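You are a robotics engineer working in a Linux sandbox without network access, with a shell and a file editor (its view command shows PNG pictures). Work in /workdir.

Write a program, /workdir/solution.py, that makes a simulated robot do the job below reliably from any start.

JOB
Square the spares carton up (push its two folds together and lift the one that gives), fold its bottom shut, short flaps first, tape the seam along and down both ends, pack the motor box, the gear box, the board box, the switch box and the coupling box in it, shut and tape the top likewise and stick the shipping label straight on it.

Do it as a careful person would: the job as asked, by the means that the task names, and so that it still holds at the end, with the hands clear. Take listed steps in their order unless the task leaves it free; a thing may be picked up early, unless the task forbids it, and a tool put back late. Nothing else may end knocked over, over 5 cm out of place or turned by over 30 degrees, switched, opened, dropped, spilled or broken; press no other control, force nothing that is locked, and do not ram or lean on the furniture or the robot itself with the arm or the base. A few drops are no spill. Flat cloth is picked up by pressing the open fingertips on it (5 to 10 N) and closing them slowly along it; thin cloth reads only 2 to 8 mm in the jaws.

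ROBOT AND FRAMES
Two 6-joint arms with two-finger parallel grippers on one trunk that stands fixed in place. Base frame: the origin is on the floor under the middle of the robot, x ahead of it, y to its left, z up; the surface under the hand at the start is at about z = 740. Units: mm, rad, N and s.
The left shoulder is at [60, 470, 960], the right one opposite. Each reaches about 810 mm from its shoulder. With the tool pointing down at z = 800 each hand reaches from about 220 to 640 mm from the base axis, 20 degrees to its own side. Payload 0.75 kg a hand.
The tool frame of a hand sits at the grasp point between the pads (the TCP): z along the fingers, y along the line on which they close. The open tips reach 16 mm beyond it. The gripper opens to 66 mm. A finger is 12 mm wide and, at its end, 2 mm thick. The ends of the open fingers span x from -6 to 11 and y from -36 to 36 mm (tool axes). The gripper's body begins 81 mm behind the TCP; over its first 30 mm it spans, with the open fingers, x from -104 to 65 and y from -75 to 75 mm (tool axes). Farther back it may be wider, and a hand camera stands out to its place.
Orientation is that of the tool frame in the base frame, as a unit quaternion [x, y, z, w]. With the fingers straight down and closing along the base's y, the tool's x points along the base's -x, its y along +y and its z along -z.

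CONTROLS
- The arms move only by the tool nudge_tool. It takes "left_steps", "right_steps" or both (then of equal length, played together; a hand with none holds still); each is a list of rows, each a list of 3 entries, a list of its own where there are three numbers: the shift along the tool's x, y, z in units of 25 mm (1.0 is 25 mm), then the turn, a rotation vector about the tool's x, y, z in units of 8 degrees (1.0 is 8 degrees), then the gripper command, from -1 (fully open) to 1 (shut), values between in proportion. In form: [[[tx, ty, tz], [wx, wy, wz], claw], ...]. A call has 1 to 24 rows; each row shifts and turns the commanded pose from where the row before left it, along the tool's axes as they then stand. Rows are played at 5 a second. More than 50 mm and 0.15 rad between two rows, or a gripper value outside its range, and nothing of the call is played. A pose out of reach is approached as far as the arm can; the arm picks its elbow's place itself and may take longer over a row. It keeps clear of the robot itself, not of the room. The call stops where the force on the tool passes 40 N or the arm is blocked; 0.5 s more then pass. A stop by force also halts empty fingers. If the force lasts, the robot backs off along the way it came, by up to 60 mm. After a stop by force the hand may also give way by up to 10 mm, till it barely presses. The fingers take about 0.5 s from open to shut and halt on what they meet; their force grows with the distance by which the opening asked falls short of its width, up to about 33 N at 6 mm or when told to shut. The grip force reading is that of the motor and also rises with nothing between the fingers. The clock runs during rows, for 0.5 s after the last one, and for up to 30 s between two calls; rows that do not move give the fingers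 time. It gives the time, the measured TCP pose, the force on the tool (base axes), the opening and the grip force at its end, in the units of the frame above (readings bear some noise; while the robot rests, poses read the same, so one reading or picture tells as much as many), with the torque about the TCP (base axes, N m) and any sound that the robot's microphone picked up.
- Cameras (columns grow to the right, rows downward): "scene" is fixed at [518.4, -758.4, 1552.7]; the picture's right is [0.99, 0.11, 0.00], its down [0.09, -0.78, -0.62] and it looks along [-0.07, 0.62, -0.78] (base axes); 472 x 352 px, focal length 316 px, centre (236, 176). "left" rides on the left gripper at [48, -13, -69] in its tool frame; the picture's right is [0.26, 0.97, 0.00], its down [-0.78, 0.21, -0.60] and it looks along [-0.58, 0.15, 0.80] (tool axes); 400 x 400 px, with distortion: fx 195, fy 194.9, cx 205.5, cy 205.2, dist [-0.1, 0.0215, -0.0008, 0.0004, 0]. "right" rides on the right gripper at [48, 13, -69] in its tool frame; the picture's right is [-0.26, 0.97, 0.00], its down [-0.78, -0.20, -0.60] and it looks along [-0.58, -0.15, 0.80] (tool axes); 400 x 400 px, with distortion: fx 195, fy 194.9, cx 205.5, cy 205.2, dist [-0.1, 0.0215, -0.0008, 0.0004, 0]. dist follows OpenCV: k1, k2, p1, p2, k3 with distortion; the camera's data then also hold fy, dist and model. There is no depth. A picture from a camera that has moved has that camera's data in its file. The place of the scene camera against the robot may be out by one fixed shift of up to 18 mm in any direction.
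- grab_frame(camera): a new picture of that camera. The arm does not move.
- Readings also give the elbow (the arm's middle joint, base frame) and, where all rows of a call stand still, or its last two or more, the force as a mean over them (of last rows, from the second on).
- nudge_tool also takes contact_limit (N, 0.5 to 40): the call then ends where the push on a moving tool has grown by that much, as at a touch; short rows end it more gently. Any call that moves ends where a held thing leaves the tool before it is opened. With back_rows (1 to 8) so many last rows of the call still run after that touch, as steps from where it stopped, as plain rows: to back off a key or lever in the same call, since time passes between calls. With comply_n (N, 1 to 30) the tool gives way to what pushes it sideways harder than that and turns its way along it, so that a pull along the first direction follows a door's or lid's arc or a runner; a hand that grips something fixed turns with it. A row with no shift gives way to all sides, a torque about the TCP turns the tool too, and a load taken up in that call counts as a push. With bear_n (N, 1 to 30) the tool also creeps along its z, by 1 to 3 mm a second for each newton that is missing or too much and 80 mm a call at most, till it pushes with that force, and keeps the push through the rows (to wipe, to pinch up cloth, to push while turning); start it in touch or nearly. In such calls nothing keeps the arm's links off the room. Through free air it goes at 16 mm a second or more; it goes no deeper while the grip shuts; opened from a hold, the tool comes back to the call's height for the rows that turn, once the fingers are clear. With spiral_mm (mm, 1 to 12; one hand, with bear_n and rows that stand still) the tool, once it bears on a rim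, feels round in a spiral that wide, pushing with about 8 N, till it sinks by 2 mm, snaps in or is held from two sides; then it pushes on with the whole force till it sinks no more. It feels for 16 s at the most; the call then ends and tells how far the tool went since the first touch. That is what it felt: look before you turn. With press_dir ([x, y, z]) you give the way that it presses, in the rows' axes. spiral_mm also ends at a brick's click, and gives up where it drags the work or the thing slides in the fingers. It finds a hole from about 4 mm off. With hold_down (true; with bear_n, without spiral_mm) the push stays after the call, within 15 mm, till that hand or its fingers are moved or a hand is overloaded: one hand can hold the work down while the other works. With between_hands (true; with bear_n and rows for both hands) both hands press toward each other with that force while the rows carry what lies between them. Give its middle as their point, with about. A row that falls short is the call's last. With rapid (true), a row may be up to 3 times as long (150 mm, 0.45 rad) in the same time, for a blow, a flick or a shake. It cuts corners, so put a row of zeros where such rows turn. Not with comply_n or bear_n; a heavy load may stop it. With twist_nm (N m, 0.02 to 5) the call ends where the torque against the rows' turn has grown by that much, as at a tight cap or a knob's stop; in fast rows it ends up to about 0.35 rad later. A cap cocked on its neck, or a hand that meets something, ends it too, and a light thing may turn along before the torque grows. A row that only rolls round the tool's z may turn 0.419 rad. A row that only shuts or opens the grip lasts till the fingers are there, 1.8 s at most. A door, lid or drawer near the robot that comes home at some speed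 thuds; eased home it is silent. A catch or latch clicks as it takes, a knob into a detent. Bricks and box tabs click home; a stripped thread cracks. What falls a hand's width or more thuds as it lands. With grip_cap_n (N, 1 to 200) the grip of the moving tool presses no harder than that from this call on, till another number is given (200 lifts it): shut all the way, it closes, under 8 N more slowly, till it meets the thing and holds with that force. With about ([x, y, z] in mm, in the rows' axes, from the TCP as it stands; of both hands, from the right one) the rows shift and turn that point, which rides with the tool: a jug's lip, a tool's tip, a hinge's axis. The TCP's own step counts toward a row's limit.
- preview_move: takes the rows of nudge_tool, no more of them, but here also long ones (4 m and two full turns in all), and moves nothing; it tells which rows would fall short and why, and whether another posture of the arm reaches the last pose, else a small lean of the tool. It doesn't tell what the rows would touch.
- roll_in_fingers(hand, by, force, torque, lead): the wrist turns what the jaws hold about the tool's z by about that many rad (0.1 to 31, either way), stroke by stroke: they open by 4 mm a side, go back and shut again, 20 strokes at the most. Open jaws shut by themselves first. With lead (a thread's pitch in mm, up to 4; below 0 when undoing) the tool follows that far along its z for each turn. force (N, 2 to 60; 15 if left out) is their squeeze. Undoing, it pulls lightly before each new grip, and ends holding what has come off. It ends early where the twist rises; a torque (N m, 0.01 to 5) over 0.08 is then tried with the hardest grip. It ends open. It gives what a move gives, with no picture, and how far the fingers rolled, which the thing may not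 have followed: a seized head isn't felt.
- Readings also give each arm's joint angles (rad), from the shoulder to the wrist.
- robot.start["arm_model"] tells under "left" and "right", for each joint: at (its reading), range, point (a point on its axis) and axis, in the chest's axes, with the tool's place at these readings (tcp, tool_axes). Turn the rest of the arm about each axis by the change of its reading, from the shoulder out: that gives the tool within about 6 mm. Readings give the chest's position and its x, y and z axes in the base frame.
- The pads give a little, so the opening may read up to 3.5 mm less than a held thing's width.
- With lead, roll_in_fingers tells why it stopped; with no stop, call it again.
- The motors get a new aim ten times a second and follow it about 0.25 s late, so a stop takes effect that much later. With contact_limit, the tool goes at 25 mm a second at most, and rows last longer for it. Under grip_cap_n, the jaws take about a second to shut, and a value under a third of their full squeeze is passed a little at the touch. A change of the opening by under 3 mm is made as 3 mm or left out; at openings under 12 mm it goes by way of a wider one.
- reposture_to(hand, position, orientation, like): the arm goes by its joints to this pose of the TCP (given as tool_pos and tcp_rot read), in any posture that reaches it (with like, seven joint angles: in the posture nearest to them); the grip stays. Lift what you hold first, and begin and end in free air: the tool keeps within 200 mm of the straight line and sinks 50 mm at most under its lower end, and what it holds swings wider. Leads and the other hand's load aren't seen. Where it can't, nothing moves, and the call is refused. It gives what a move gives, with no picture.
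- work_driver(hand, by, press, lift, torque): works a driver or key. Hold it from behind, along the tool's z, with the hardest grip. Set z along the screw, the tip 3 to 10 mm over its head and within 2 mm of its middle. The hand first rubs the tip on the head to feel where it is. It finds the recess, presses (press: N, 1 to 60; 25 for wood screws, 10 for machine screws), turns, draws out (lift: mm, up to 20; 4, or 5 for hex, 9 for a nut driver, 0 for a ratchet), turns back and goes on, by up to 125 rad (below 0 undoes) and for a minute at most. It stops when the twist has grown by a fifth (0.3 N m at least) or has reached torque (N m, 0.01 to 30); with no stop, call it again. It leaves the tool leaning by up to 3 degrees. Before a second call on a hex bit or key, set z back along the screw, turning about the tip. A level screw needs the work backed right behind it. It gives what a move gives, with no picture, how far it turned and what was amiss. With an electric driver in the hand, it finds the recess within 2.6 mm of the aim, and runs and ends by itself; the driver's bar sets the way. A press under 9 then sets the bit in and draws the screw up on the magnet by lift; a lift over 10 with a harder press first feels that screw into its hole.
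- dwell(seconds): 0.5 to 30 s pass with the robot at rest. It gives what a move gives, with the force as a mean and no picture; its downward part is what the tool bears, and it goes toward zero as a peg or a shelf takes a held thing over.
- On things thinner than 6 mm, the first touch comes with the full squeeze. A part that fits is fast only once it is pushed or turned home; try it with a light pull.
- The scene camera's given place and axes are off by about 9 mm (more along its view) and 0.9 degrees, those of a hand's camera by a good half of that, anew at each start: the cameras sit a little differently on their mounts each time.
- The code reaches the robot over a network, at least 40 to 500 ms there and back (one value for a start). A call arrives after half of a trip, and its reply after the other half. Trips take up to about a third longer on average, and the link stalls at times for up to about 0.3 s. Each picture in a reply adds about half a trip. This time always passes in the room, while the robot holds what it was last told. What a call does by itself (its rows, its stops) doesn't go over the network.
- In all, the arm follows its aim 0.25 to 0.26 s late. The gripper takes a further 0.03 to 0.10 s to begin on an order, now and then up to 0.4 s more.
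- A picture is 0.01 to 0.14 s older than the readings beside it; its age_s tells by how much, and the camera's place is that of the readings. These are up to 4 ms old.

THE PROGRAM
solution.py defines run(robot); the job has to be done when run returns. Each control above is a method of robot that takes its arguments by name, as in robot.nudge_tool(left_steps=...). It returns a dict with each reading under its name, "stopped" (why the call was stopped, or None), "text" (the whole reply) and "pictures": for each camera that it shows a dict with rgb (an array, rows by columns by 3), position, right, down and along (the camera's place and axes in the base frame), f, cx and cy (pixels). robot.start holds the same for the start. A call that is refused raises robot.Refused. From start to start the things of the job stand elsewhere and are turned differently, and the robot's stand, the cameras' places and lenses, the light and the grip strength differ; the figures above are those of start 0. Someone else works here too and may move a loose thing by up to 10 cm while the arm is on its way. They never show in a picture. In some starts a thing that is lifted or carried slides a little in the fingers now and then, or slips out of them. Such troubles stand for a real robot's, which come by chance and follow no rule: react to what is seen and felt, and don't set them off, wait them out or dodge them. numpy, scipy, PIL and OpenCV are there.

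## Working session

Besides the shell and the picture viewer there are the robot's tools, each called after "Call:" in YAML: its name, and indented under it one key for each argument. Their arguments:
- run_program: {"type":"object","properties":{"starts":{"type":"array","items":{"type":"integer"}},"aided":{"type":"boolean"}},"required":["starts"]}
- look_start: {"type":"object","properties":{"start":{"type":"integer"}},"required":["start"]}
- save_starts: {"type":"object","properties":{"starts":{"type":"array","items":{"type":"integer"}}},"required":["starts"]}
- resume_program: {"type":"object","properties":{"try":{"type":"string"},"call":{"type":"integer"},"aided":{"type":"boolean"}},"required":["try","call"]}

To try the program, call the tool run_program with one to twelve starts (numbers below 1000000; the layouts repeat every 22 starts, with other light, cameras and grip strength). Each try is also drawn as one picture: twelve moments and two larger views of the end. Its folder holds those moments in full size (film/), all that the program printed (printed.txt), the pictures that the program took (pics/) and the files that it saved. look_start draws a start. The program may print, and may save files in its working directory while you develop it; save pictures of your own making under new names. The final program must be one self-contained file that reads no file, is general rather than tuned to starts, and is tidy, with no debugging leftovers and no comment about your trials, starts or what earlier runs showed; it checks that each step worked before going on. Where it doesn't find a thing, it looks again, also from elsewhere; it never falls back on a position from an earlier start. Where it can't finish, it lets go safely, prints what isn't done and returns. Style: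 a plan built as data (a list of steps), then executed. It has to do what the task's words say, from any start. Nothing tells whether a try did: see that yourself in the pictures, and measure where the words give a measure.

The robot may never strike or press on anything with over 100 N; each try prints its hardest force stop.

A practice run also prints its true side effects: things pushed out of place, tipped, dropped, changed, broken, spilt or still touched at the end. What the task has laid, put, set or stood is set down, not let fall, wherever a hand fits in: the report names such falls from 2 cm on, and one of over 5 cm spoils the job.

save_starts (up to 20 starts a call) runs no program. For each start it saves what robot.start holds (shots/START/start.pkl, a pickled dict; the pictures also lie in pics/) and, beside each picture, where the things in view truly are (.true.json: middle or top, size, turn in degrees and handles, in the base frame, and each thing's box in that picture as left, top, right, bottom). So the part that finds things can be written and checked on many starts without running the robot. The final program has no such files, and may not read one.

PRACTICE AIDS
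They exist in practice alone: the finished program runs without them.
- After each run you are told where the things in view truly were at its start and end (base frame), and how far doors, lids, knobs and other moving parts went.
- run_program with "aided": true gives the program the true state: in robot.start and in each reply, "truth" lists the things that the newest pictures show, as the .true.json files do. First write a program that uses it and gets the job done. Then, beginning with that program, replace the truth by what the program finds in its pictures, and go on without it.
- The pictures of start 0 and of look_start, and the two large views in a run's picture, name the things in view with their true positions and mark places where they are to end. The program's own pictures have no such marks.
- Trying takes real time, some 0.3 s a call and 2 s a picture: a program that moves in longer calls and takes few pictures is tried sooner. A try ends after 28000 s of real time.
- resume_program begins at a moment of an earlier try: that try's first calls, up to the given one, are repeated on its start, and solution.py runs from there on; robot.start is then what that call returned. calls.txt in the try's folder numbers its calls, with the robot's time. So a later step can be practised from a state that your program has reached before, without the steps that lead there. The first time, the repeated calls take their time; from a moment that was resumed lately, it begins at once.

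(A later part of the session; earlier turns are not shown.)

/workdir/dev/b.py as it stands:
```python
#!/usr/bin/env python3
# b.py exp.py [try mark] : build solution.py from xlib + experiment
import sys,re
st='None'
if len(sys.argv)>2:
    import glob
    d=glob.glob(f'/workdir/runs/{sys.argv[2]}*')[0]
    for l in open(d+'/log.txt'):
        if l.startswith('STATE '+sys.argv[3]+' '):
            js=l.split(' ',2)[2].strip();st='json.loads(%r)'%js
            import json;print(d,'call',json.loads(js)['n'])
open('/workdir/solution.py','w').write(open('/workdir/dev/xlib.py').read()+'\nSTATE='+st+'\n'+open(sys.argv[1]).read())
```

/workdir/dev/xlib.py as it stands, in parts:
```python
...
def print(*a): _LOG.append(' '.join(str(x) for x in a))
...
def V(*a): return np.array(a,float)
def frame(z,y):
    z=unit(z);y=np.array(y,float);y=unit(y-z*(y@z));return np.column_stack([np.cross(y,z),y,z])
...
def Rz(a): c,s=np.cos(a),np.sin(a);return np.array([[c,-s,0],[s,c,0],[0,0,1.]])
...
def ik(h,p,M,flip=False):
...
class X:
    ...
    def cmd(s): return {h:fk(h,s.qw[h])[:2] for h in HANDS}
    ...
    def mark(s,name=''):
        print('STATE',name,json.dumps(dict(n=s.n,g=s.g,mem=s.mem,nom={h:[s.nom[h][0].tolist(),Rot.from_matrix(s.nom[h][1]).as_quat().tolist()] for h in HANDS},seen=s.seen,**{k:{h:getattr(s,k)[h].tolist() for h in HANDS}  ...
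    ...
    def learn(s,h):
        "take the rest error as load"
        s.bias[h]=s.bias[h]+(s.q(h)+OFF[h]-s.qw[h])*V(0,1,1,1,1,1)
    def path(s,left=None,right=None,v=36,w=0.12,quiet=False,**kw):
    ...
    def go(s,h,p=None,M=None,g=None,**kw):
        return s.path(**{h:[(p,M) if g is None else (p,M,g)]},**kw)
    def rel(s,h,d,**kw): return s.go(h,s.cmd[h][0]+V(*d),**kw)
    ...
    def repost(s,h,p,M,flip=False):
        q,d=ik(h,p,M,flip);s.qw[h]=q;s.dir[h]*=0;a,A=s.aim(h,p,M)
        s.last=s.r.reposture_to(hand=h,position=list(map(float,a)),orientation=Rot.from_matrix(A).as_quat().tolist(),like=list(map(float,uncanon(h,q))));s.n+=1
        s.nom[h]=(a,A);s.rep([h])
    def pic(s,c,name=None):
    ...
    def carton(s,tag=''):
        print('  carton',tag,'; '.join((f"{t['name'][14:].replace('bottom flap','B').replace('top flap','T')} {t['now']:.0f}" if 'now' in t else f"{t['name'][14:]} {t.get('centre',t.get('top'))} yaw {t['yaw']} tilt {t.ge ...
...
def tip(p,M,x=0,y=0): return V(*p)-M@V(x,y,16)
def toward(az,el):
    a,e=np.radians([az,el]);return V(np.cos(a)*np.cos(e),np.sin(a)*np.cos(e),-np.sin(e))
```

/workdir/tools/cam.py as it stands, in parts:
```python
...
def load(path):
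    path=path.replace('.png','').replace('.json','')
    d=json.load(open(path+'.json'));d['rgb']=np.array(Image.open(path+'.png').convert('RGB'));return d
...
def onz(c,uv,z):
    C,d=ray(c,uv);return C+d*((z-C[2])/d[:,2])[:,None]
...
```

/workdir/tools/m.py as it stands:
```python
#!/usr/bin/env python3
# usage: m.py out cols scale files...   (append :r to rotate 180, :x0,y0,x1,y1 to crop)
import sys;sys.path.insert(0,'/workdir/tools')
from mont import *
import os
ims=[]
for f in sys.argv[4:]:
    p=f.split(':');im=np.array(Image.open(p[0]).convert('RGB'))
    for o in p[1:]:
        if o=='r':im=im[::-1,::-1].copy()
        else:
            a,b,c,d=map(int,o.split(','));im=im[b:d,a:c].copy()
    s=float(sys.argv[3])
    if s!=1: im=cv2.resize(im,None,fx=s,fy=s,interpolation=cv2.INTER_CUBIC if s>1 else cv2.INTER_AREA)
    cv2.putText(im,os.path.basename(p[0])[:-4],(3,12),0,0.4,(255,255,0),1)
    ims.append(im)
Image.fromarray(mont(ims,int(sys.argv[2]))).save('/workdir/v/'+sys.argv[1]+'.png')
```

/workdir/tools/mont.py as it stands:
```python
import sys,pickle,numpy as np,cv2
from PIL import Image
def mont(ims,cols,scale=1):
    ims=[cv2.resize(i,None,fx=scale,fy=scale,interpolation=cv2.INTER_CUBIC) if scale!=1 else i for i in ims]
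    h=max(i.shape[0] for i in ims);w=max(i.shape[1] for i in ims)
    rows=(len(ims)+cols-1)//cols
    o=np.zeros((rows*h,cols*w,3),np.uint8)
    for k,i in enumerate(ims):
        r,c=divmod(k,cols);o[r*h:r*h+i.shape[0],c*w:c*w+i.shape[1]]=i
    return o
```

View /workdir/v/a.png

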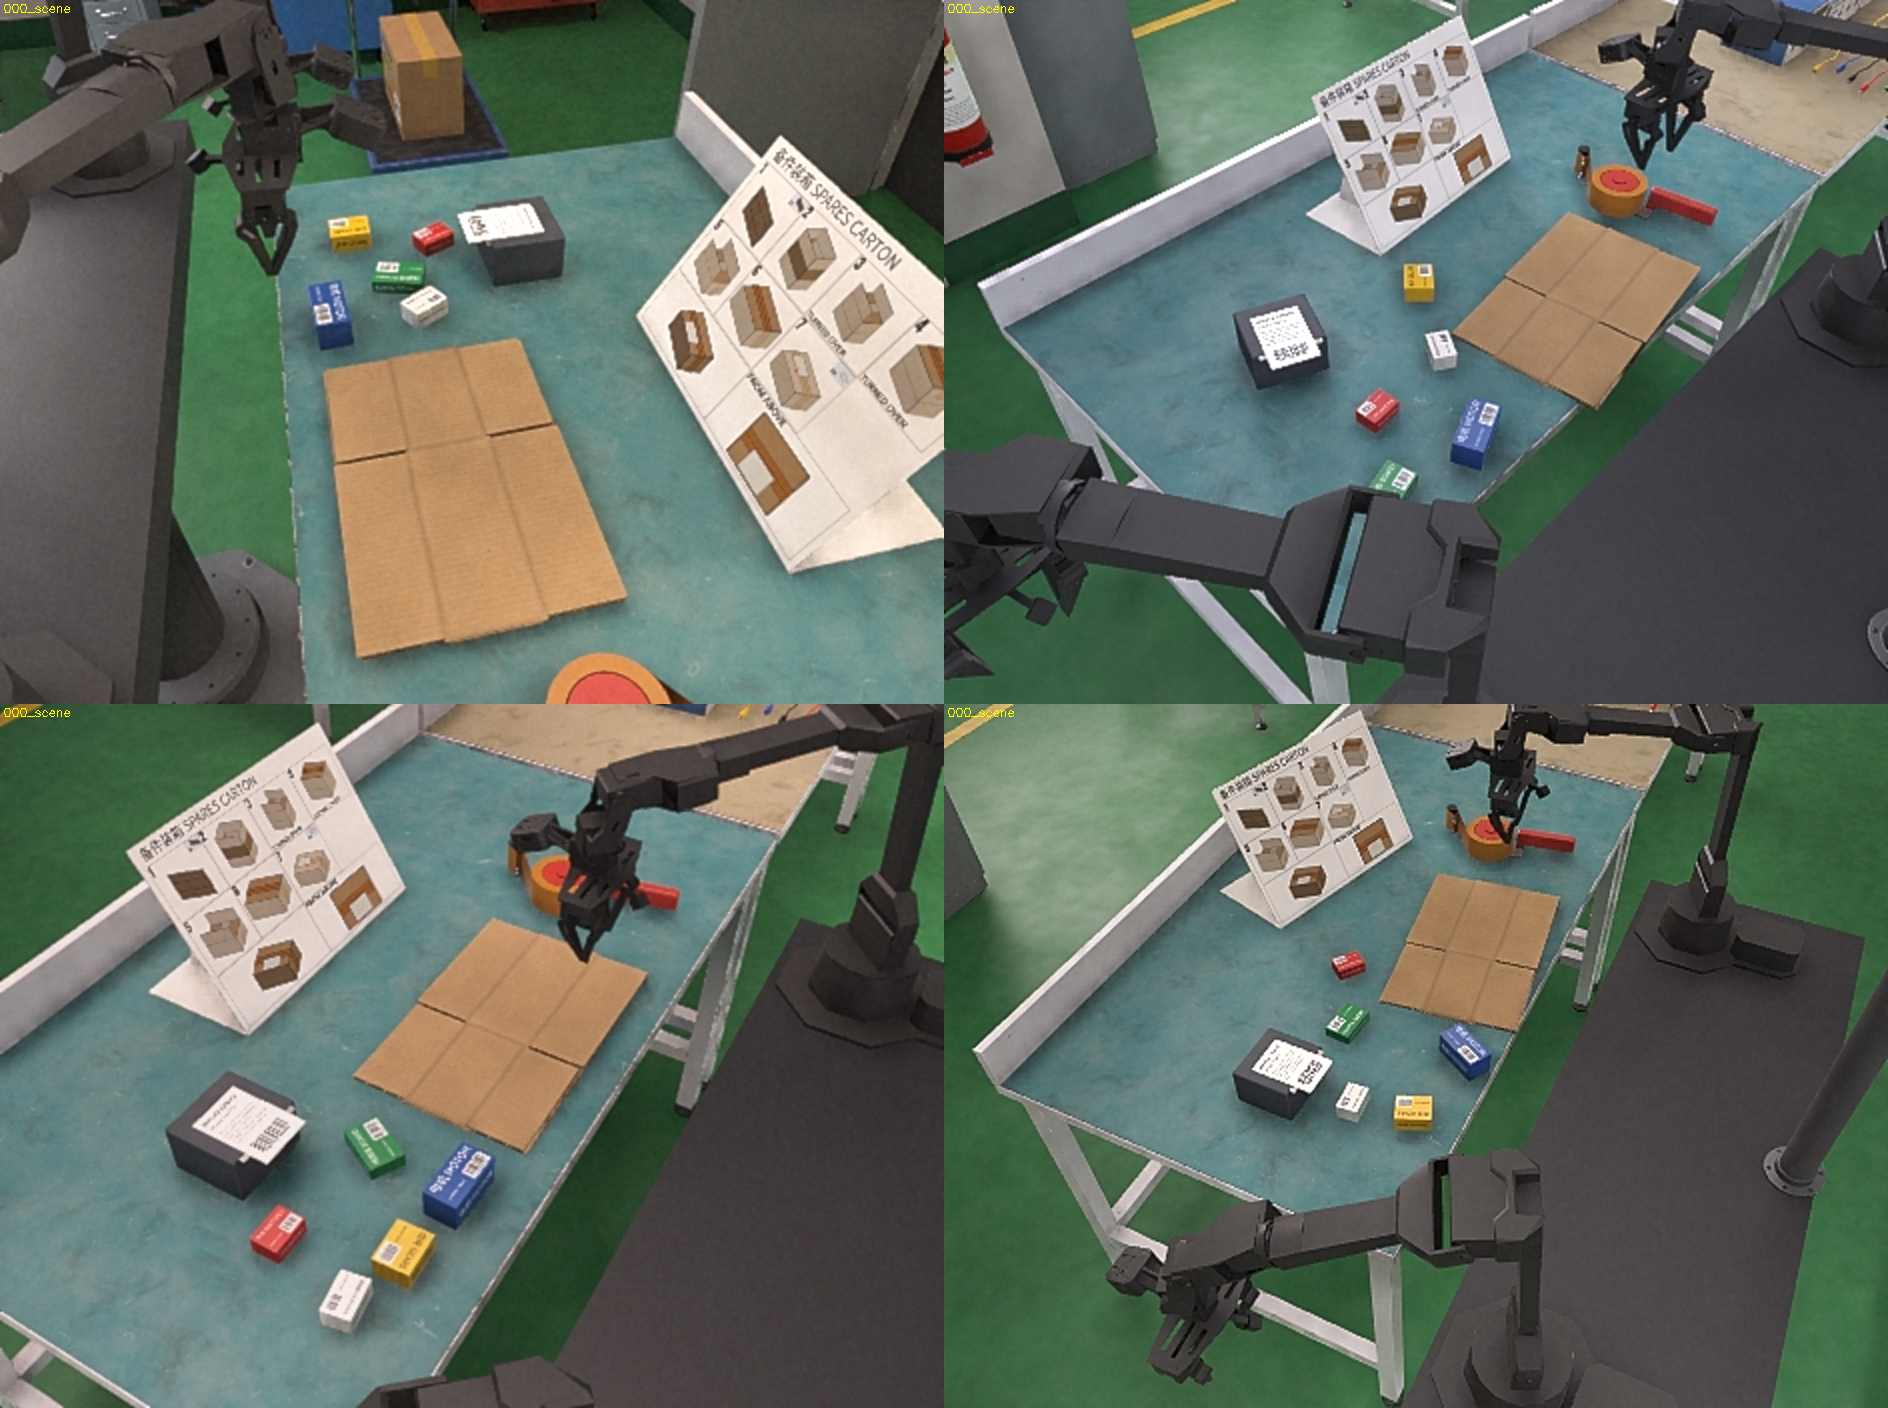

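```bash
cd /workdir; python3 - <<'E'
import sys;sys.path.insert(0,'tools')
from cam import *
for z in(820,833,850):
  print(z,[onz(load(f'shots/{i}/pics/000_scene'),np.array(p)/2,z).round().tolist() for i,p in((1,[(174,123),(132,690)]),(8,[(801,919-704),(545,1380-704)]),(40,[(1654-944,882-704),(1500-944,1170-704)]))])
E
cat > dev/e8.py <<'E'
def main(x):
    c=V(490,-125,740);u=V(0,-1,0);v=V(1,0,0)
    MR=frame(toward(10,42),Z)
    if ik('right',c+u*85-v*137,MR)[0][5]>1.8 or ik('right',c+u*85-v*137,MR)[0][5]<-1.8: MR=MR@Rz(np.pi)
    sg=-np.sign(MR[2,1]);print(MR,ik('right',c+u*85-v*137,MR))
    lo=lambda p,M=MR:tip(p,M,2,sg*33)
    ML=frame(v*.45-Z*.8+u*.2,-u)
    e=c+u*88-v*137
    x.repost('right',lo(e+Z*90-v*10),MR)
    x.go('left',tip(c-u*110+Z*60,ML),ML,1)
    x.go('left',tip(c-u*110+Z*2,ML),ML,1,v=8)
    x.go('right',lo(e+Z*25-v*10),v=15)
    x.go('right',lo(e+Z*7-v*10),v=4);x.learn('right');x.go('right',lo(e+Z*7-v*8),v=4);x.pic('right','r0');x.pic('scene','s0');x.carton()
    x.mark('front')
    for k in range(4):
        x.go('right',lo(e+Z*(7+max(0,k-1)*3)+v*(k*4)),v=3);x.pic('right',f'r{k+1}');x.carton(k)
E
python3 dev/b.py dev/e8.py
```

```text
820 [[[126.0, 667.0, 820.0], [167.0, -426.0, 820.0]], [[178.0, -608.0, 820.0], [180.0, 237.0, 820.0]], [[162.0, -638.0, 820.0], [192.0, 170.0, 820.0]]]
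833 [[[131.0, 638.0, 833.0], [171.0, -433.0, 833.0]], [[175.0, -590.0, 833.0], [178.0, 243.0, 833.0]], [[160.0, -620.0, 833.0], [189.0, 178.0, 833.0]]]
850 [[[138.0, 600.0, 850.0], [177.0, -442.0, 850.0]], [[172.0, -565.0, 850.0], [175.0, 251.0, 850.0]], [[158.0, -597.0, 850.0], [186.0, 189.0, 850.0]]]
```

Call:
run_program:
  starts: [1]
  aided: true

```text
start 1: the program ran to its end; ended at 17 s after 16 calls; force stops 0; side effects: sc carton left is still touched; sc carton back bottom is still touched; picture: runs/019_start1/film.png
truly, at the start (base frame, mm): motor box middle [375.0, 85.0, 763.0], turned -87.0 degrees; spares carton inside top [445.0, -125.0, 828.0], turned -90.0 degrees; gear box middle [424.0, 287.0, 756.0], turned 179.0 degrees; board box middle [484.0, 161.0, 751.0], turned 162.0 degrees; switch box middle [553.0, 245.0, 753.0], turned -156.0 degrees; coupling box middle [508.0, 78.0, 755.0], turned 30.0 degrees; shipping label middle [645.0, 175.0, 815.0], turned -90.0 degrees; spares carton left bottom flap middle [400.0, -90.0, 749.0], turned to 0.0 degrees (shut 90.0, open 0.0); spares carton front bottom flap middle [396.0, -125.0, 742.0], turned to 0.0 degrees (shut 90.0, open 0.0); spares carton left wall middle [490.0, -90.0, 749.0], turned to 2.0 degrees (shut 90.0, open 0.0); spares carton back bottom flap middle [396.0, -295.0, 752.0], turned to 0.0 degrees (shut 90.0, open 0.0); spares carton right bottom flap middle [400.0, -330.0, 745.0], turned to -0.0 degrees (shut 90.0, open 0.0); spares carton back wall middle [490.0, -295.0, 752.0], turned to 178.0 degrees (shut 90.0, open 0.0); spares carton left top flap middle [580.0, -90.0, 749.0], turned to 0.0 degrees (shut 90.0, open 0.0); spares carton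 front top flap middle [584.0, -125.0, 742.0], turned to 0.0 degrees (shut 90.0, open 0.0); spares carton right wall middle [490.0, -330.0, 745.0], turned to 2.0 degrees (shut 90.0, open 0.0)
truly, at the end (base frame, mm): spares carton middle [495.0, -126.0, 742.0], turned -88.0 degrees; motor box middle [375.0, 85.0, 763.0], turned -87.0 degrees; spares carton inside top [450.0, -128.0, 829.0], turned -88.0 degrees; gear box middle [424.0, 287.0, 756.0], turned 179.0 degrees; board box middle [484.0, 161.0, 751.0], turned 162.0 degrees; switch box middle [553.0, 245.0, 753.0], turned -156.0 degrees; coupling box middle [508.0, 78.0, 755.0], turned 30.0 degrees; shipping label middle [645.0, 175.0, 815.0], turned -90.0 degrees; spares carton left wall middle [494.0, -91.0, 751.0], turned to 3.5 degrees (shut 90.0, open 0.0); spares carton back bottom flap middle [408.0, -300.0, 758.0], turned to -1.9 degrees (shut 90.0, open 0.0); spares carton front bottom flap middle [401.0, -130.0, 742.0], turned to -0.0 degrees (shut 90.0, open 0.0); spares carton left bottom flap middle [404.0, -95.0, 751.0], turned to 0.0 degrees (shut 90.0, open 0.0); spares carton left top flap middle [583.0, -88.0, 751.0], turned to 0.0 degrees (shut 90.0, open 0.0); spares carton right bottom flap middle [413.0, -335.0, 747.0], turned to -0.0 degrees (shut 90.0, open 0.0); spares carton front top flap middle [589.0, -123.0, 742.0], turned to 0.0 degrees (shut 90.0, open 0.0); spares carton back wall middle [502.0, -296.0, 756.0], turned to 176.5 degrees (shut 90.0, open 0.0)
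truly, parts that move: spares carton left bottom flap turns from 90 (shut) to 0 (open) degrees: 0 at the start, 0 to 0 on the way, 0 at the end; spares carton front bottom flap turns from 90 (shut) to 0 (open) degrees: 0 at the start, 0 to 0 on the way, -0 at the end; spares carton left wall turns from 90 (shut) to 0 (open) degrees: 2 at the start, 2 to 3.5 on the way, 3.5 at the end; spares carton back bottom flap turns from 90 (shut) to 0 (open) degrees: 0 at the start, -1.9 to 0 on the way, -1.9 at the end; spares carton right bottom flap turns from 90 (shut) to 0 (open) degrees: -0 at the start, -0 to -0 on the way, -0 at the end; spares carton back wall turns from 90 (shut) to 0 (open) degrees: 178 at the start, 176.5 to 178 on the way, 176.5 at the end; spares carton left top flap turns from 90 (shut) to 0 (open) degrees: 0 at the start, 0 to 0 on the way, 0 at the end; spares carton front top flap turns from 90 (shut) to 0 (open) degrees: 0 at the start, 0 to 0 on the way, 0 at the end
```

```bash
cd /workdir; dev/p 019 200; cd runs/019_start1; python3 ../../tools/m.py a 3 1.4 r0.png r1.png r2.png r3.png r4.png s0.png
```

```text
/workdir/runs/019_start1
[[-0.2  0.7  0.7]
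 [ 1.   0.1  0.1]
 [-0.   0.7 -0.7]] (array([ 1. ,  0.6,  2.3, -2.2,  0.7, -1.8]), np.float64(289.6352443189386))
#1 r at [ 354.3 -212.8  861.5] e [ 0.9  0.4 -3.7] r [ 0.1  0.5 -0.4] F [ 4.5  6.  -5.7] g 66.0 
#2 l at [481.4  -9.5 811. ] e [-0.9  2.1 -2.6] r [ 0.5  0.7 -0.2] F [-9.  13.3  2.5] g 0.0 
#3 l at [484.  -12.7 757.5] e [ 1.7 -1.1  1.9] r [ 0.1 -0.3 -0.1] F [-8.5 12.4  7.1] g 0.0 
#4 r at [ 351.2 -215.2  797.2] e [-2.1 -2.  -3.1] r [-0.3  0.7  0.1] F [-1.9 -3.9  4.5] g 66.0 
#5 r at [ 353.6 -212.1  780.8] e [ 0.2  1.1 -1.4] r [0.2 0.  0.3] F [-2.3 -3.5  4.8] g 66.0 
#6 r at [ 355.  -213.1  780.5] e [-0.4  0.1 -1.7] r [-0.2  0.3 -0.1] F [-3.  -3.9  1. ] g 66.0 
  carton   [490.0, -125.0, 742.0] yaw -90.0 tilt 0; back wall 178; left wall 2
#9 r at [ 362.5 -212.6  781.9] e [-0.9  0.6 -0.4] r [-0.4  0.3 -0. ] F [-3.2 -4.2  4.8] g 66.0 
  carton 0  [490.0, -125.0, 742.0] yaw -90.0 tilt 0; back wall 178; left wall 2
#11 r at [ 364.8 -213.5  780.2] e [-2.6 -0.3 -2. ] r [-0.5  0.6 -0.1] F [-5.4 -5.   4.8] g 66.0 
  carton 1  [491.0, -125.0, 742.0] yaw -90.0 tilt 0; back wall 178; left wall 2
#13 r at [ 371.1 -214.4  784. ] e [-0.3 -1.2 -1.2] r [-0.5  0.4  0.1] F [-0.2  1.7 -7. ] g 66.0 
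  carton 2  [494.0, -126.0, 742.0] yaw -88.0 tilt 0; back B -2; back wall 177; left wall 3
#15 r at [ 373.7 -214.9  786. ] e [-1.7 -1.7 -2.3] r [-0.4  0.8 -0.4] F [-3.5 -2.  -9.8] g 66.0 
  carton 3  [495.0, -126.0, 742.0] yaw -88.0 tilt 0; back B -2; back wall 176; left wall 4
```

View /workdir/v/a.png

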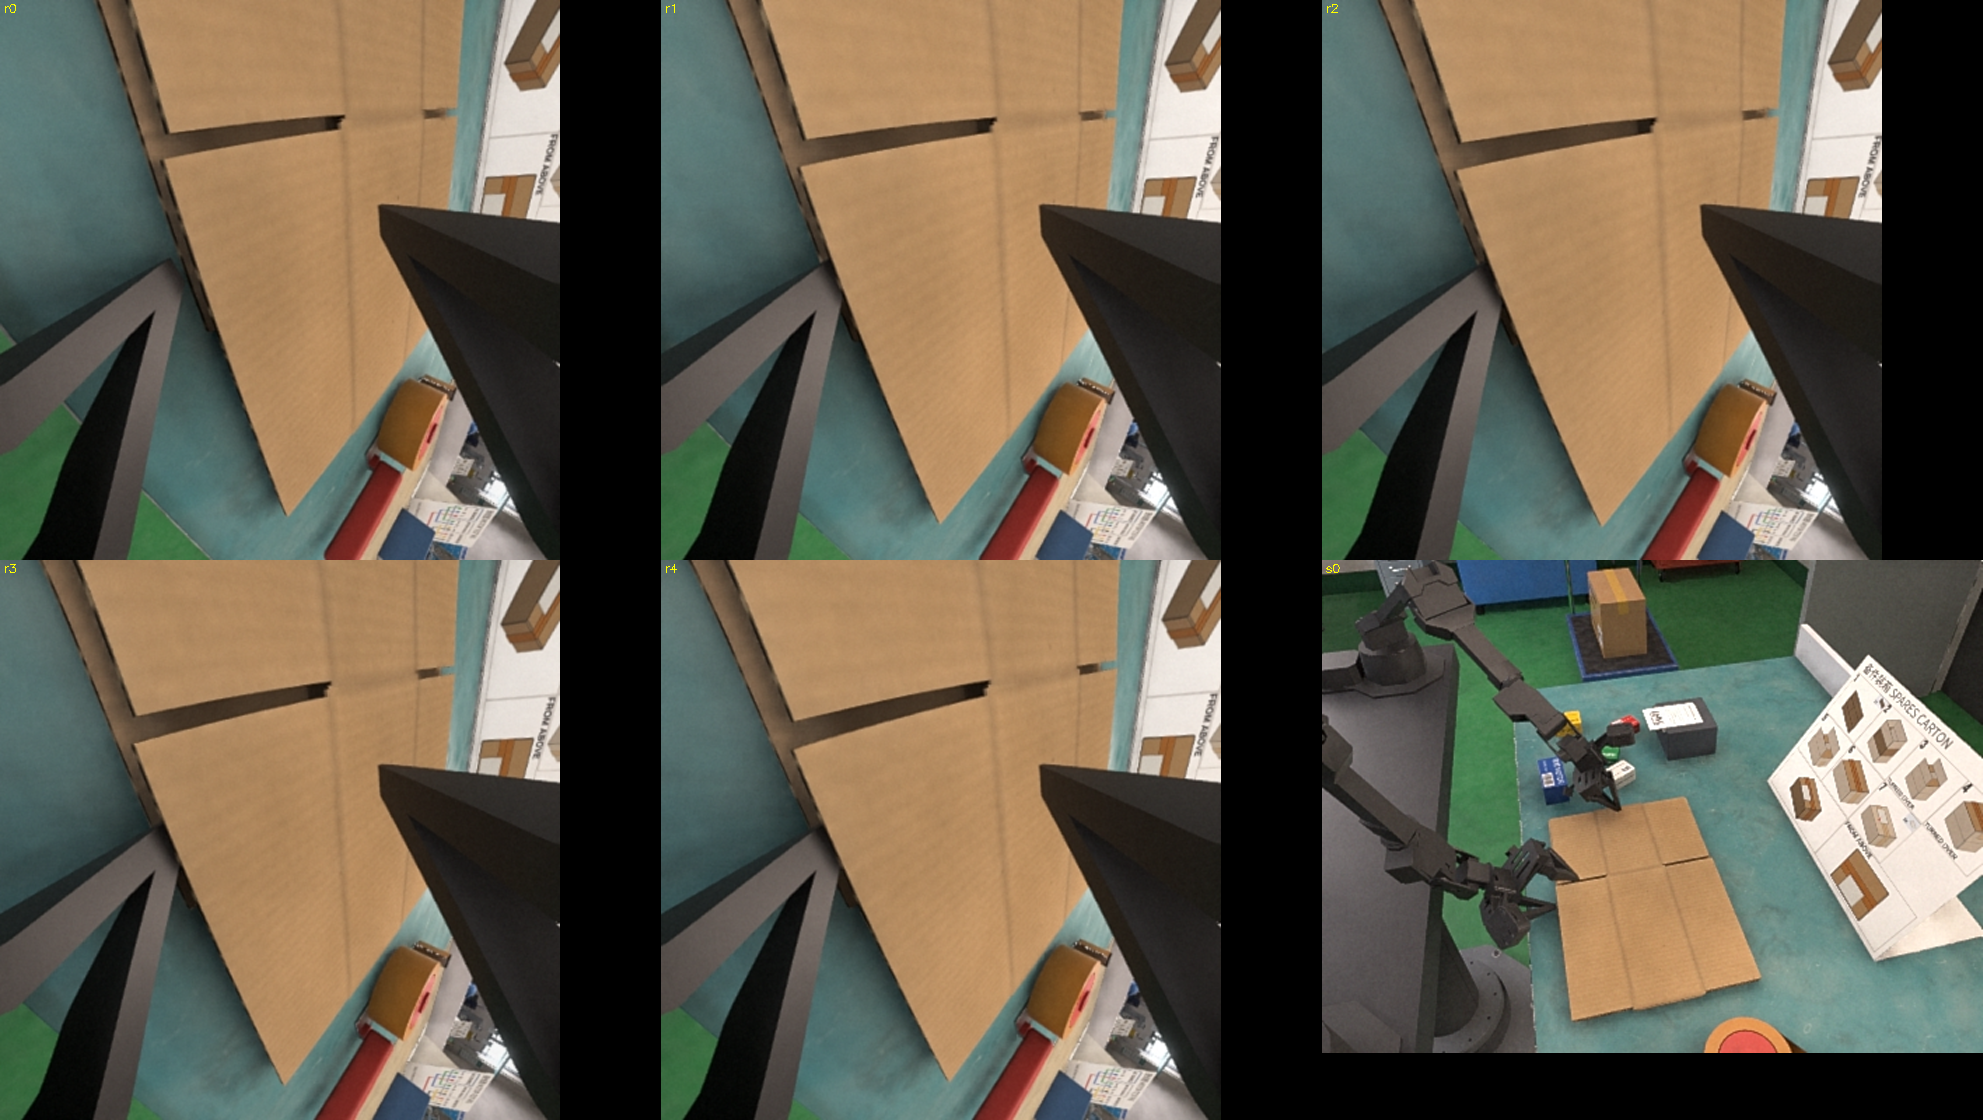

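```bash
cd /workdir; cat > dev/e8.py <<'E'
def main(x):
    p0=x.cmd['right'][0]
    def arc(a): t=np.radians(a);return p0+V(3+a*.25,170*(1-np.cos(t)),170*np.sin(t)-10)
    for a in(8,15,25):
        x.go('right',arc(a),v=5);x.pic('right',f'r{a}');x.carton(a)
    x.mark('pried')
    x.rel('right',[-30,0,-8],v=8);x.pic('right',f'rr');x.carton('released');x.r.dwell(seconds=5);x.n+=1;x.pic('scene',f's');x.carton('released')
E
python3 dev/b.py dev/e8.py 019 end
```

```text
/workdir/runs/019_start1 call 16
```

Call:
resume_program:
  try: "019_start1"
  call: 16
  aided: true

```text
start 1: the program ran to its end; ended at 30 s after 10 calls; force stops 0; side effects: sc carton left is still touched; picture: runs/020_start1/film.png
truly, at the start (base frame, mm): motor box middle [375.0, 85.0, 763.0], turned -87.0 degrees; spares carton inside top [445.0, -125.0, 828.0], turned -90.0 degrees; gear box middle [424.0, 287.0, 756.0], turned 179.0 degrees; board box middle [484.0, 161.0, 751.0], turned 162.0 degrees; switch box middle [553.0, 245.0, 753.0], turned -156.0 degrees; coupling box middle [508.0, 78.0, 755.0], turned 30.0 degrees; shipping label middle [645.0, 175.0, 815.0], turned -90.0 degrees; spares carton left bottom flap middle [400.0, -90.0, 749.0], turned to 0.0 degrees (shut 90.0, open 0.0); spares carton front bottom flap middle [396.0, -125.0, 742.0], turned to 0.0 degrees (shut 90.0, open 0.0); spares carton left wall middle [490.0, -90.0, 749.0], turned to 2.0 degrees (shut 90.0, open 0.0); spares carton back bottom flap middle [396.0, -295.0, 752.0], turned to 0.0 degrees (shut 90.0, open 0.0); spares carton right bottom flap middle [400.0, -330.0, 745.0], turned to -0.0 degrees (shut 90.0, open 0.0); spares carton back wall middle [490.0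, -295.0, 752.0], turned to 178.0 degrees (shut 90.0, open 0.0); spares carton left top flap middle [580.0, -90.0, 749.0], turned to 0.0 degrees (shut 90.0, open 0.0); spares carton front top flap middle [584.0, -125.0, 742.0], turned to 0.0 degrees (shut 90.0, open 0.0); spares carton right wall middle [490.0, -330.0, 745.0], turned to 2.0 degrees (shut 90.0, open 0.0)
truly, at the end (base frame, mm): spares carton middle [506.0, -128.0, 742.0], turned -83.0 degrees; motor box middle [375.0, 85.0, 763.0], turned -87.0 degrees; spares carton inside top [461.0, -134.0, 828.0], turned -83.0 degrees; gear box middle [424.0, 287.0, 756.0], turned 179.0 degrees; board box middle [484.0, 161.0, 751.0], turned 162.0 degrees; switch box middle [553.0, 245.0, 753.0], turned -156.0 degrees; coupling box middle [508.0, 78.0, 755.0], turned 30.0 degrees; shipping label middle [645.0, 175.0, 815.0], turned -90.0 degrees; spares carton left wall middle [501.0, -94.0, 749.0], turned to 2.0 degrees (shut 90.0, open 0.0); spares carton left bottom flap middle [412.0, -105.0, 748.0], turned to 0.1 degrees (shut 90.0, open 0.0); spares carton left top flap middle [591.0, -83.0, 748.0], turned to 0.1 degrees (shut 90.0, open 0.0); spares carton front bottom flap middle [412.0, -140.0, 742.0], turned to 0.0 degrees (shut 90.0, open 0.0); spares carton front top flap middle [599.0, -117.0, 742.0], turned to 0.0 degrees (shut 90.0, open 0.0); spares carton back bottom flap middle [433.0, -309.0, 752.0], turned to -0.3 degrees (shut 90.0, open 0.0); spares carton right bottom flap middle [441.0, -343.0, 745.0], turned to -0.1 degrees (shut 90.0, open 0.0); spares carton back wall middle [526.0, -297.0, 752.0], turned to 178.0 degrees (shut 90.0, open 0.0)
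truly, parts that move: spares carton left bottom flap turns from 90 (shut) to 0 (open) degrees: 0 at the start, 0 to 0.1 on the way, 0.1 at the end; spares carton front bottom flap turns from 90 (shut) to 0 (open) degrees: 0 at the start, 0 to 0 on the way, 0 at the end; spares carton left wall turns from 90 (shut) to 0 (open) degrees: 2 at the start, 2 to 7 on the way, 2 at the end; spares carton back bottom flap turns from 90 (shut) to 0 (open) degrees: 0 at the start, -5 to 0 on the way, -0.3 at the end; spares carton right bottom flap turns from 90 (shut) to 0 (open) degrees: -0 at the start, -0.1 to -0 on the way, -0.1 at the end; spares carton back wall turns from 90 (shut) to 0 (open) degrees: 178 at the start, 173 to 178 on the way, 178 at the end; spares carton left top flap turns from 90 (shut) to 0 (open) degrees: 0 at the start, 0 to 0.1 on the way, 0.1 at the end; spares carton front top flap turns from 90 (shut) to 0 (open) degrees: 0 at the start, 0 to 0 on the way, 0 at the end
```

```bash
cd /workdir; dev/p 020 200
```

```text
/workdir/runs/020_start1
#17 r at [ 379.  -213.2  799.1] e [-1.3 -1.7 -2.8] r [-0.6  0.7 -0.3] F [-1.8  0.7 -7.8] g 66.0 
  carton 8  [498.0, -127.0, 743.0] yaw -86.0 tilt 1; back B -3; back wall 174; left wall 6
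#19 r at [ 381.9 -209.4  819.6] e [-0.2 -2.  -2.6] r [-0.3  0.5 -0.6] F [ 0.9  1.8 -9.7] g 66.0 
  carton 15  [501.0, -128.0, 751.0] yaw -85.0 tilt 5; back B -5; back wall 173; left wall 7
#21 r at [ 383.1 -197.5  850.8] e [-1.5 -0.2  0.7] r [-0.1  0.5 -0. ] F [ 0.  0. -7.] g 66.0 
  carton 25  [506.0, -128.0, 742.0] yaw -83.0 tilt 0; back wall 178; left wall 2
#23 r at [ 353.1 -202.1  840.5] e [-1.5 -4.8 -1.6] r [-0.4  0.4 -0.1] F [ 4.1  5.5 -4.6] g 66.0 
  carton released  [506.0, -128.0, 742.0] yaw -83.0 tilt 0; back wall 178; left wall 2
  carton released  [506.0, -128.0, 742.0] yaw -83.0 tilt 0; back wall 178; left wall 2
```

```bash
cd /workdir; cat > dev/e7.py <<'E'
def main(x):
    c=V(490,-125,740);u=V(0,-1,0);v=V(1,0,0)
    ML=frame(v*.2-Z*.7+u*.8,-u)
    MR=frame(toward(-90,84),-u)
    l=c-u*135;r=c+u*305-v*10;lo=lambda p,M:tip(p,M,2)
    x.path(left=[(tip(l+Z*100,ML),ML,1)],right=[(lo(r+Z*100,MR),MR,1)])
    x.path(left=[(tip(l+Z*15,ML),ML,1)],right=[(lo(r+Z*15,MR),MR,1)],v=20)
    x.path(left=[(tip(l+Z*0,ML),ML,1)],right=[(lo(r+Z*0,MR),MR,1)],v=3)
    x.mark('down')
    for k in range(3):
        l=c-u*(119-k*7)-v*(k+1)*8;r=c+u*(280-k*14)-v*10
        if x.path(left=[(tip(l,ML),ML,1)],right=[(lo(r+Z*0,MR),MR,1)],v=3):break
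        x.pic('scene',f's{k}');x.carton(k)
    for k in range(4):
        if x.rel('left',[0,0,10],v=4):break
        x.pic('scene',f't{k}');x.carton(k)
E
python3 dev/b.py dev/e7.py
```

```text
(no output)
```

Call:
run_program:
  starts: [1]
  aided: true

```text
start 1: the program ran to its end; ended at 18 s after 17 calls; force stops 0; side effects: sc carton back is still touched; picture: runs/021_start1/film.png
truly, at the start (base frame, mm): motor box middle [375.0, 85.0, 763.0], turned -87.0 degrees; spares carton inside top [445.0, -125.0, 828.0], turned -90.0 degrees; gear box middle [424.0, 287.0, 756.0], turned 179.0 degrees; board box middle [484.0, 161.0, 751.0], turned 162.0 degrees; switch box middle [553.0, 245.0, 753.0], turned -156.0 degrees; coupling box middle [508.0, 78.0, 755.0], turned 30.0 degrees; shipping label middle [645.0, 175.0, 815.0], turned -90.0 degrees; spares carton left bottom flap middle [400.0, -90.0, 749.0], turned to 0.0 degrees (shut 90.0, open 0.0); spares carton front bottom flap middle [396.0, -125.0, 742.0], turned to 0.0 degrees (shut 90.0, open 0.0); spares carton left wall middle [490.0, -90.0, 749.0], turned to 2.0 degrees (shut 90.0, open 0.0); spares carton back bottom flap middle [396.0, -295.0, 752.0], turned to 0.0 degrees (shut 90.0, open 0.0); spares carton right bottom flap middle [400.0, -330.0, 745.0], turned to -0.0 degrees (shut 90.0, open 0.0); spares carton back wall middle [490.0, -295.0, 752.0], turned to 178.0 degrees (shut 90.0, open 0.0); spares carton left top flap middle [580.0, -90.0, 749.0], turned to 0.0 degrees (shut 90.0, open 0.0); spares carton front top flap middle [584.0, -125.0, 742.0], turned to 0.0 degrees (shut 90.0, open 0.0); spares carton right wall middle [490.0, -330.0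, 745.0], turned to 2.0 degrees (shut 90.0, open 0.0)
truly, at the end (base frame, mm): motor box middle [375.0, 85.0, 763.0], turned -87.0 degrees; spares carton inside top [446.0, -89.0, 829.0], turned -89.0 degrees; gear box middle [424.0, 287.0, 756.0], turned 179.0 degrees; board box middle [484.0, 161.0, 751.0], turned 162.0 degrees; switch box middle [553.0, 245.0, 753.0], turned -156.0 degrees; coupling box middle [507.0, 77.0, 755.0], turned 30.0 degrees; shipping label middle [645.0, 175.0, 815.0], turned -90.0 degrees; spares carton left wall middle [490.0, -53.0, 749.0], turned to 2.0 degrees (shut 90.0, open 0.0); spares carton left bottom flap middle [401.0, -54.0, 749.0], turned to 0.0 degrees (shut 90.0, open 0.0); spares carton front bottom flap middle [397.0, -89.0, 742.0], turned to 0.0 degrees (shut 90.0, open 0.0); spares carton back wall middle [493.0, -258.0, 752.0], turned to 178.0 degrees (shut 90.0, open 0.0); spares carton right bottom flap middle [403.0, -294.0, 745.0], turned to -0.0 degrees (shut 90.0, open 0.0); spares carton right top flap middle [583.0, -292.0, 745.0], turned to 0.1 degrees (shut 90.0, open 0.0); spares carton left top flap middle [580.0, -52.0, 749.0], turned to 0.0 degrees (shut 90.0, open 0.0); spares carton front top flap middle [585.0, -87.0, 742.0], turned to 0.1 degrees (shut 90.0, open 0.0); spares carton back bottom flap middle [399.0, -259.0, 752.0], turned to 0.0 degrees (shut 90.0, open 0.0)
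truly, parts that move: spares carton left bottom flap turns from 90 (shut) to 0 (open) degrees: 0 at the start, 0 to 0 on the way, 0 at the end; spares carton front bottom flap turns from 90 (shut) to 0 (open) degrees: 0 at the start, 0 to 0.1 on the way, 0 at the end; spares carton left wall turns from 90 (shut) to 0 (open) degrees: 2 at the start, 2 to 2 on the way, 2 at the end; spares carton back bottom flap turns from 90 (shut) to 0 (open) degrees: 0 at the start, 0 to 0 on the way, 0 at the end; spares carton right bottom flap turns from 90 (shut) to 0 (open) degrees: -0 at the start, -0 to -0 on the way, -0 at the end; spares carton back wall turns from 90 (shut) to 0 (open) degrees: 178 at the start, 178 to 178 on the way, 178 at the end; spares carton left top flap turns from 90 (shut) to 0 (open) degrees: 0 at the start, 0 to 0 on the way, 0 at the end; spares carton front top flap turns from 90 (shut) to 0 (open) degrees: 0 at the start, 0 to 0.1 on the way, 0.1 at the end
```

```bash
cd /workdir; dev/p 021 200
```

```text
/workdir/runs/021_start1
#1 l at [487.4  23.1 849.3] e [ 0.4  1.3 -1.1] r [ 0.6  0.  -0.2] F [-8.7  6.9  4.1] g 0.0 
#1 r at [ 484.6 -428.   856.4] e [2.6 0.3 0.5] r [-0.1 -0.1  0.2] F [-9.1 -1.9  2. ] g 0.0 
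#2 l at [486.9  23.  762.6] e [-0.1  1.2 -2.7] r [ 0.2  0.2 -0.2] F [-7.2  6.8  6.6] g 0.0 
#2 r at [ 480.9 -429.   769.8] e [-1.1 -0.7 -1.1] r [-0.1  0.5 -0.1] F [0.8 0.2 3.6] g 0.0 
#3 l at [490.2  20.5 754.6] e [ 3.1 -1.3  4.3] r [-0.3 -0.5 -0.3] F [-6.2  5.8  8.9] g 0.0 
#3 r at [ 480.3 -428.9  758.2] e [-1.7 -0.5  2.3] r [-0.1  0.6 -0.2] F [-3.8 -1.3 10.2] g 0.0 
#4 l at [488.7  13.6 751. ] e [9.7 7.8 0.6] r [0.1 0.1 0.8] F [-11.4  14.3  10.6] g 0.0 
#4 r at [ 483.4 -424.1  757.7] e [  1.4 -20.7   1.8] r [-0.6  0.7 -1.4] F [-13.4 -11.    9.9] g 0.0 
  carton 0 back wall 178; left wall 2
#6 l at [489.8  13.7 751.9] e [18.8 14.8  1.5] r [ 0.2 -0.3  2. ] F [6.4 2.3 1. ] g 0.0 
#6 r at [ 484.6 -423.4  757.9] e [  2.6 -34.1   2. ] r [-1.3  0.9 -2.4] F [-15.1 -16.2  12.2] g 0.0 
  carton 1 back wall 178; left wall 2
#8 l at [488.4  13.9 751.9] e [25.3 22.1  1.5] r [ 0.6 -0.4  2.6] F [ 8.5  4.  -1.2] g 0.0 
#8 r at [ 486.5 -422.8  758. ] e [  4.5 -47.5   2.1] r [-1.7  1.  -3.7] F [-13.5 -21.2  12.6] g 0.0 
  carton 2 back wall 178; left wall 2
#10 l at [458.5 -12.2 758.7] e [-4.6 -4.1 -1.7] r [ 0.7 -0.1 -0.8] F [ 7.  -7.1 -8.4] g 0.0 
  carton 0 back wall 178; left wall 2
#12 l at [458.3 -12.1 768.3] e [-4.8 -4.  -2.1] r [ 0.8  0.2 -0.6] F [ 7.9 -8.  -9.2] g 0.0 
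  carton 1 back wall 178; left wall 2
#14 l at [457.3 -12.4 777.3] e [-5.7 -4.2 -3.1] r [ 0.7  0.3 -0.9] F [ 8.3 -9.5 -8.7] g 0.0 
  carton 2 back wall 178; left wall 2
#16 l at [457.6 -12.6 787.5] e [-5.4 -4.5 -2.9] r [ 0.7  0.1 -1. ] F [ 6.7 -8.3 -8.8] g 0.0 
  carton 3 back wall 178; left wall 2
```

```bash
cd /workdir; cat > dev/e7.py <<'E'
def main(x):
    c=V(490,-125,740);u=V(0,-1,0);v=V(1,0,0)
    ML=frame(toward(-90,50),-u)
    MR=frame(toward(-90,86),-u)
    l=c-u*135;r=c+u*305-v*10;lo=lambda p,M:tip(p,M,2)
    x.path(left=[(tip(l+Z*100,ML),ML,1)],right=[(lo(r+Z*100,MR),MR,1)])
    x.path(left=[(tip(l+Z*15,ML),ML,1)],right=[(lo(r+Z*15,MR),MR,1)],v=20)
    x.path(left=[(tip(l-Z*1,ML),ML,1)],right=[(lo(r+Z*3,MR),MR,1)],v=3)
    x.mark('down')
    for k in range(3):
        l=c-u*(119-k*7)-v*(k+1)*8;r=c+u*(280-k*14)-v*10
        if x.path(left=[(tip(l-Z,ML),ML,1)],right=[(lo(r+Z*3,MR),MR,1)],v=3):break
        x.pic('scene',f's{k}');x.carton(k)
    for k in range(4):
        if x.rel('right',[0,0,10],v=4):break
        x.pic('scene',f't{k}');x.carton(k)
E
python3 dev/b.py dev/e7.py
```

```text
(no output)
```

Call:
run_program:
  starts: [1]
  aided: true

```text
start 1: the program ran to its end; ended at 18 s after 17 calls; force stops 0; side effects: sc carton is still touched; sc carton left is still touched; sc carton back is still touched; picture: runs/022_start1/film.png
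truly, at the start (base frame, mm): motor box middle [375.0, 85.0, 763.0], turned -87.0 degrees; spares carton inside top [445.0, -125.0, 828.0], turned -90.0 degrees; gear box middle [424.0, 287.0, 756.0], turned 179.0 degrees; board box middle [484.0, 161.0, 751.0], turned 162.0 degrees; switch box middle [553.0, 245.0, 753.0], turned -156.0 degrees; coupling box middle [508.0, 78.0, 755.0], turned 30.0 degrees; shipping label middle [645.0, 175.0, 815.0], turned -90.0 degrees; spares carton left bottom flap middle [400.0, -90.0, 749.0], turned to 0.0 degrees (shut 90.0, open 0.0); spares carton front bottom flap middle [396.0, -125.0, 742.0], turned to 0.0 degrees (shut 90.0, open 0.0); spares carton left wall middle [490.0, -90.0, 749.0], turned to 2.0 degrees (shut 90.0, open 0.0); spares carton back bottom flap middle [396.0, -295.0, 752.0], turned to 0.0 degrees (shut 90.0, open 0.0); spares carton right bottom flap middle [400.0, -330.0, 745.0], turned to -0.0 degrees (shut 90.0, open 0.0); spares carton back wall middle [490.0, -295.0, 752.0], turned to 178.0 degrees (shut 90.0, open 0.0); spares carton left top flap middle [580.0, -90.0, 749.0], turned to 0.0 degrees (shut 90.0, open 0.0); spares carton front top flap middle [584.0, -125.0, 742.0], turned to 0.0 degrees (shut 90.0, open 0.0); spares carton right wall middle [490.0, -330.0, 745.0], turned to 2.0 degrees (shut 90.0, open 0.0)
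truly, at the end (base frame, mm): motor box middle [375.0, 85.0, 763.0], turned -87.0 degrees; spares carton inside top [449.0, -120.0, 828.0], turned -89.0 degrees; gear box middle [424.0, 287.0, 756.0], turned 179.0 degrees; board box middle [484.0, 161.0, 751.0], turned 162.0 degrees; switch box middle [553.0, 245.0, 753.0], turned -156.0 degrees; coupling box middle [508.0, 78.0, 755.0], turned 30.0 degrees; shipping label middle [645.0, 175.0, 815.0], turned -90.0 degrees; spares carton left wall middle [493.0, -80.0, 769.0], turned to 16.2 degrees (shut 90.0, open 0.0); spares carton back wall middle [496.0, -282.0, 793.0], turned to 163.8 degrees (shut 90.0, open 0.0); spares carton left bottom flap middle [403.0, -82.0, 769.0], turned to 0.0 degrees (shut 90.0, open 0.0); spares carton right bottom flap middle [407.0, -323.0, 766.0], turned to -0.0 degrees (shut 90.0, open 0.0); spares carton left top flap middle [582.0, -79.0, 769.0], turned to 0.0 degrees (shut 90.0, open 0.0); spares carton right top flap middle [587.0, -320.0, 766.0], turned to -0.0 degrees (shut 90.0, open 0.0); red tape gun middle [524.0, -546.0, 769.0], turned 10.0 degrees; spares carton back bottom flap middle [402.0, -284.0, 793.0], turned to 0.0 degrees (shut 90.0, open 0.0); spares carton back top flap middle [590.0, -281.0, 793.0], turned to 0.0 degrees (shut 90.0, open 0.0)
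truly, parts that move: spares carton left bottom flap turns from 90 (shut) to 0 (open) degrees: 0 at the start, 0 to 0 on the way, 0 at the end; spares carton front bottom flap turns from 90 (shut) to 0 (open) degrees: 0 at the start, 0 to 0 on the way, 0 at the end; spares carton left wall turns from 90 (shut) to 0 (open) degrees: 2 at the start, 2 to 16.2 on the way, 16.2 at the end; spares carton back bottom flap turns from 90 (shut) to 0 (open) degrees: 0 at the start, 0 to 0 on the way, 0 at the end; spares carton right bottom flap turns from 90 (shut) to 0 (open) degrees: -0 at the start, -0 to -0 on the way, -0 at the end; spares carton back wall turns from 90 (shut) to 0 (open) degrees: 178 at the start, 163.8 to 178 on the way, 163.8 at the end; spares carton left top flap turns from 90 (shut) to 0 (open) degrees: 0 at the start, 0 to 0 on the way, 0 at the end; spares carton front top flap turns from 90 (shut) to 0 (open) degrees: 0 at the start, 0 to 0 on the way, 0 at the end
```

```bash
cd /workdir; dev/p 022 200
```

```text
/workdir/runs/022_start1
#1 l at [492.   22.1 851.6] e [ 2.   1.8 -0.6] r [ 0.5  0.  -0.4] F [-10.8   8.5   2.5] g 0.0 
#1 r at [ 484.9 -428.9  856.2] e [ 2.9 -0.   0.3] r [0.2 0.3 0.4] F [-9.5 -1.9  1.9] g 0.0 
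#2 l at [491.7  21.9 765.8] e [ 1.7  1.6 -1.5] r [ 0.4  0.3 -0.1] F [-9.9  8.6  5.3] g 0.0 
#2 r at [ 480.9 -430.7  769.8] e [-1.1 -1.8 -1.2] r [-0.   0.7 -0.2] F [ 0.8 -0.2  3.6] g 0.0 
#3 l at [493.1  21.2 750.5] e [ 3.1  0.9 -0.8] r [ 0.2 -0.1 -0.1] F [-9.5  8.   6.1] g 0.0 
#3 r at [ 481.5 -431.1  758.7] e [-0.5 -2.2 -0.3] r [-0.1  0.5 -0.1] F [-0.4  0.1  5.8] g 0.0 
#4 l at [488.9  13.2 749.3] e [ 6.9  8.9 -1.9] r [0.8 0.4 0.5] F [-12.8  15.4   7.7] g 0.0 
#4 r at [ 484.4 -420.4  758.7] e [  2.4 -16.6  -0.3] r [-0.6  0.4 -1.1] F [-8.1 -8.1  3.1] g 0.0 
  carton 0 back wall 178; left wall 2
#6 l at [489.   13.4 748.6] e [15.  16.1 -2.7] r [0.7 0.2 1.4] F [12.4 -2.6 -2.8] g 0.0 
#6 r at [ 486.2 -420.6  758.6] e [  4.2 -30.8  -0.4] r [-1.1  0.5 -2.4] F [-10.7 -14.1   6.5] g 0.0 
  carton 1 back wall 178; left wall 2
#8 l at [488.5  14.9 748.8] e [22.5 24.6 -2.5] r [1.  0.1 2.1] F [13.6  0.7  0.4] g 0.0 
#8 r at [ 488.4 -417.6  758.4] e [  6.4 -41.8  -0.5] r [-1.5  0.6 -2.9] F [ -9.6 -18.3   3.8] g 0.0 
  carton 2 back wall 178; left wall 2
#10 r at [ 489.5 -417.   768.5] e [  7.5 -41.1  -0.5] r [-1.6  0.5 -3. ] F [ -0.4 -16.   -6.4] g 0.0 
  carton 0 back wall 175; left wall 5
#12 r at [ 489.9 -415.4  780.1] e [  7.9 -39.5   1.1] r [-1.5  0.3 -3. ] F [  0.3 -15.4  -5.9] g 0.0 
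  carton 1 back wall 171; left wall 9
#14 r at [ 491.3 -413.6  791. ] e [  9.3 -37.8   2. ] r [-1.4 -0.1 -3. ] F [  1.6 -14.   -5.1] g 0.0 
  carton 2 back wall 167; left wall 13
#16 r at [ 490.1 -410.9  800.7] e [  8.1 -35.1   1.7] r [-1.3  0.  -2.8] F [  0.1 -13.9  -5.7] g 0.0 
  carton 3 back wall 164; left wall 16
```

```bash
cd /workdir
cat > dev/e7.py <<'E'
def main(x):
    c=V(493,-121,740);u=V(0,-1,0);v=V(1,0,0)
    ML=frame(toward(-90,40),-u);MR=x.cmd['right'][1];lo=lambda p,M:tip(p,M,2)
    def arc(a,lead): t=np.radians(a);return lo(c+u*(120+170*np.cos(t)-lead+5)+Z*(170*np.sin(t)-5)-v*10,MR)
    L=lambda k:(tip(c-u*(121-k)-Z-v*k*1.2,ML),ML)
    x.path(right=[(arc(25,25),MR),(arc(35,15),MR),(arc(50,8),MR)],left=[L(10),L(5),L(3)],v=8);x.pic('scene','s50');x.carton(50)
    x.path(right=[(arc(60,5),MR),(arc(70,3),MR),(arc(80,3),MR),(arc(90,3),MR)],v=8);x.pic('scene','s90');x.carton(90)
    x.mark('90')
    x.rel('right',[0,-40,0],v=8);x.pic('scene','s90r');x.carton('rel')
    x.path(right=[(arc(90,3),MR),(arc(100,3),MR)],v=8);x.pic('scene','s100');x.carton(100)
    x.rel('right',[0,-60,0],v=8);x.pic('scene','s100r');x.carton('rel')
    x.r.dwell(seconds=10);x.n+=1;x.pic('scene');x.carton('rel')
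    x.mark('sq')
E
python3 dev/b.py dev/e7.py 022 end
```

```text
/workdir/runs/022_start1 call 17
```

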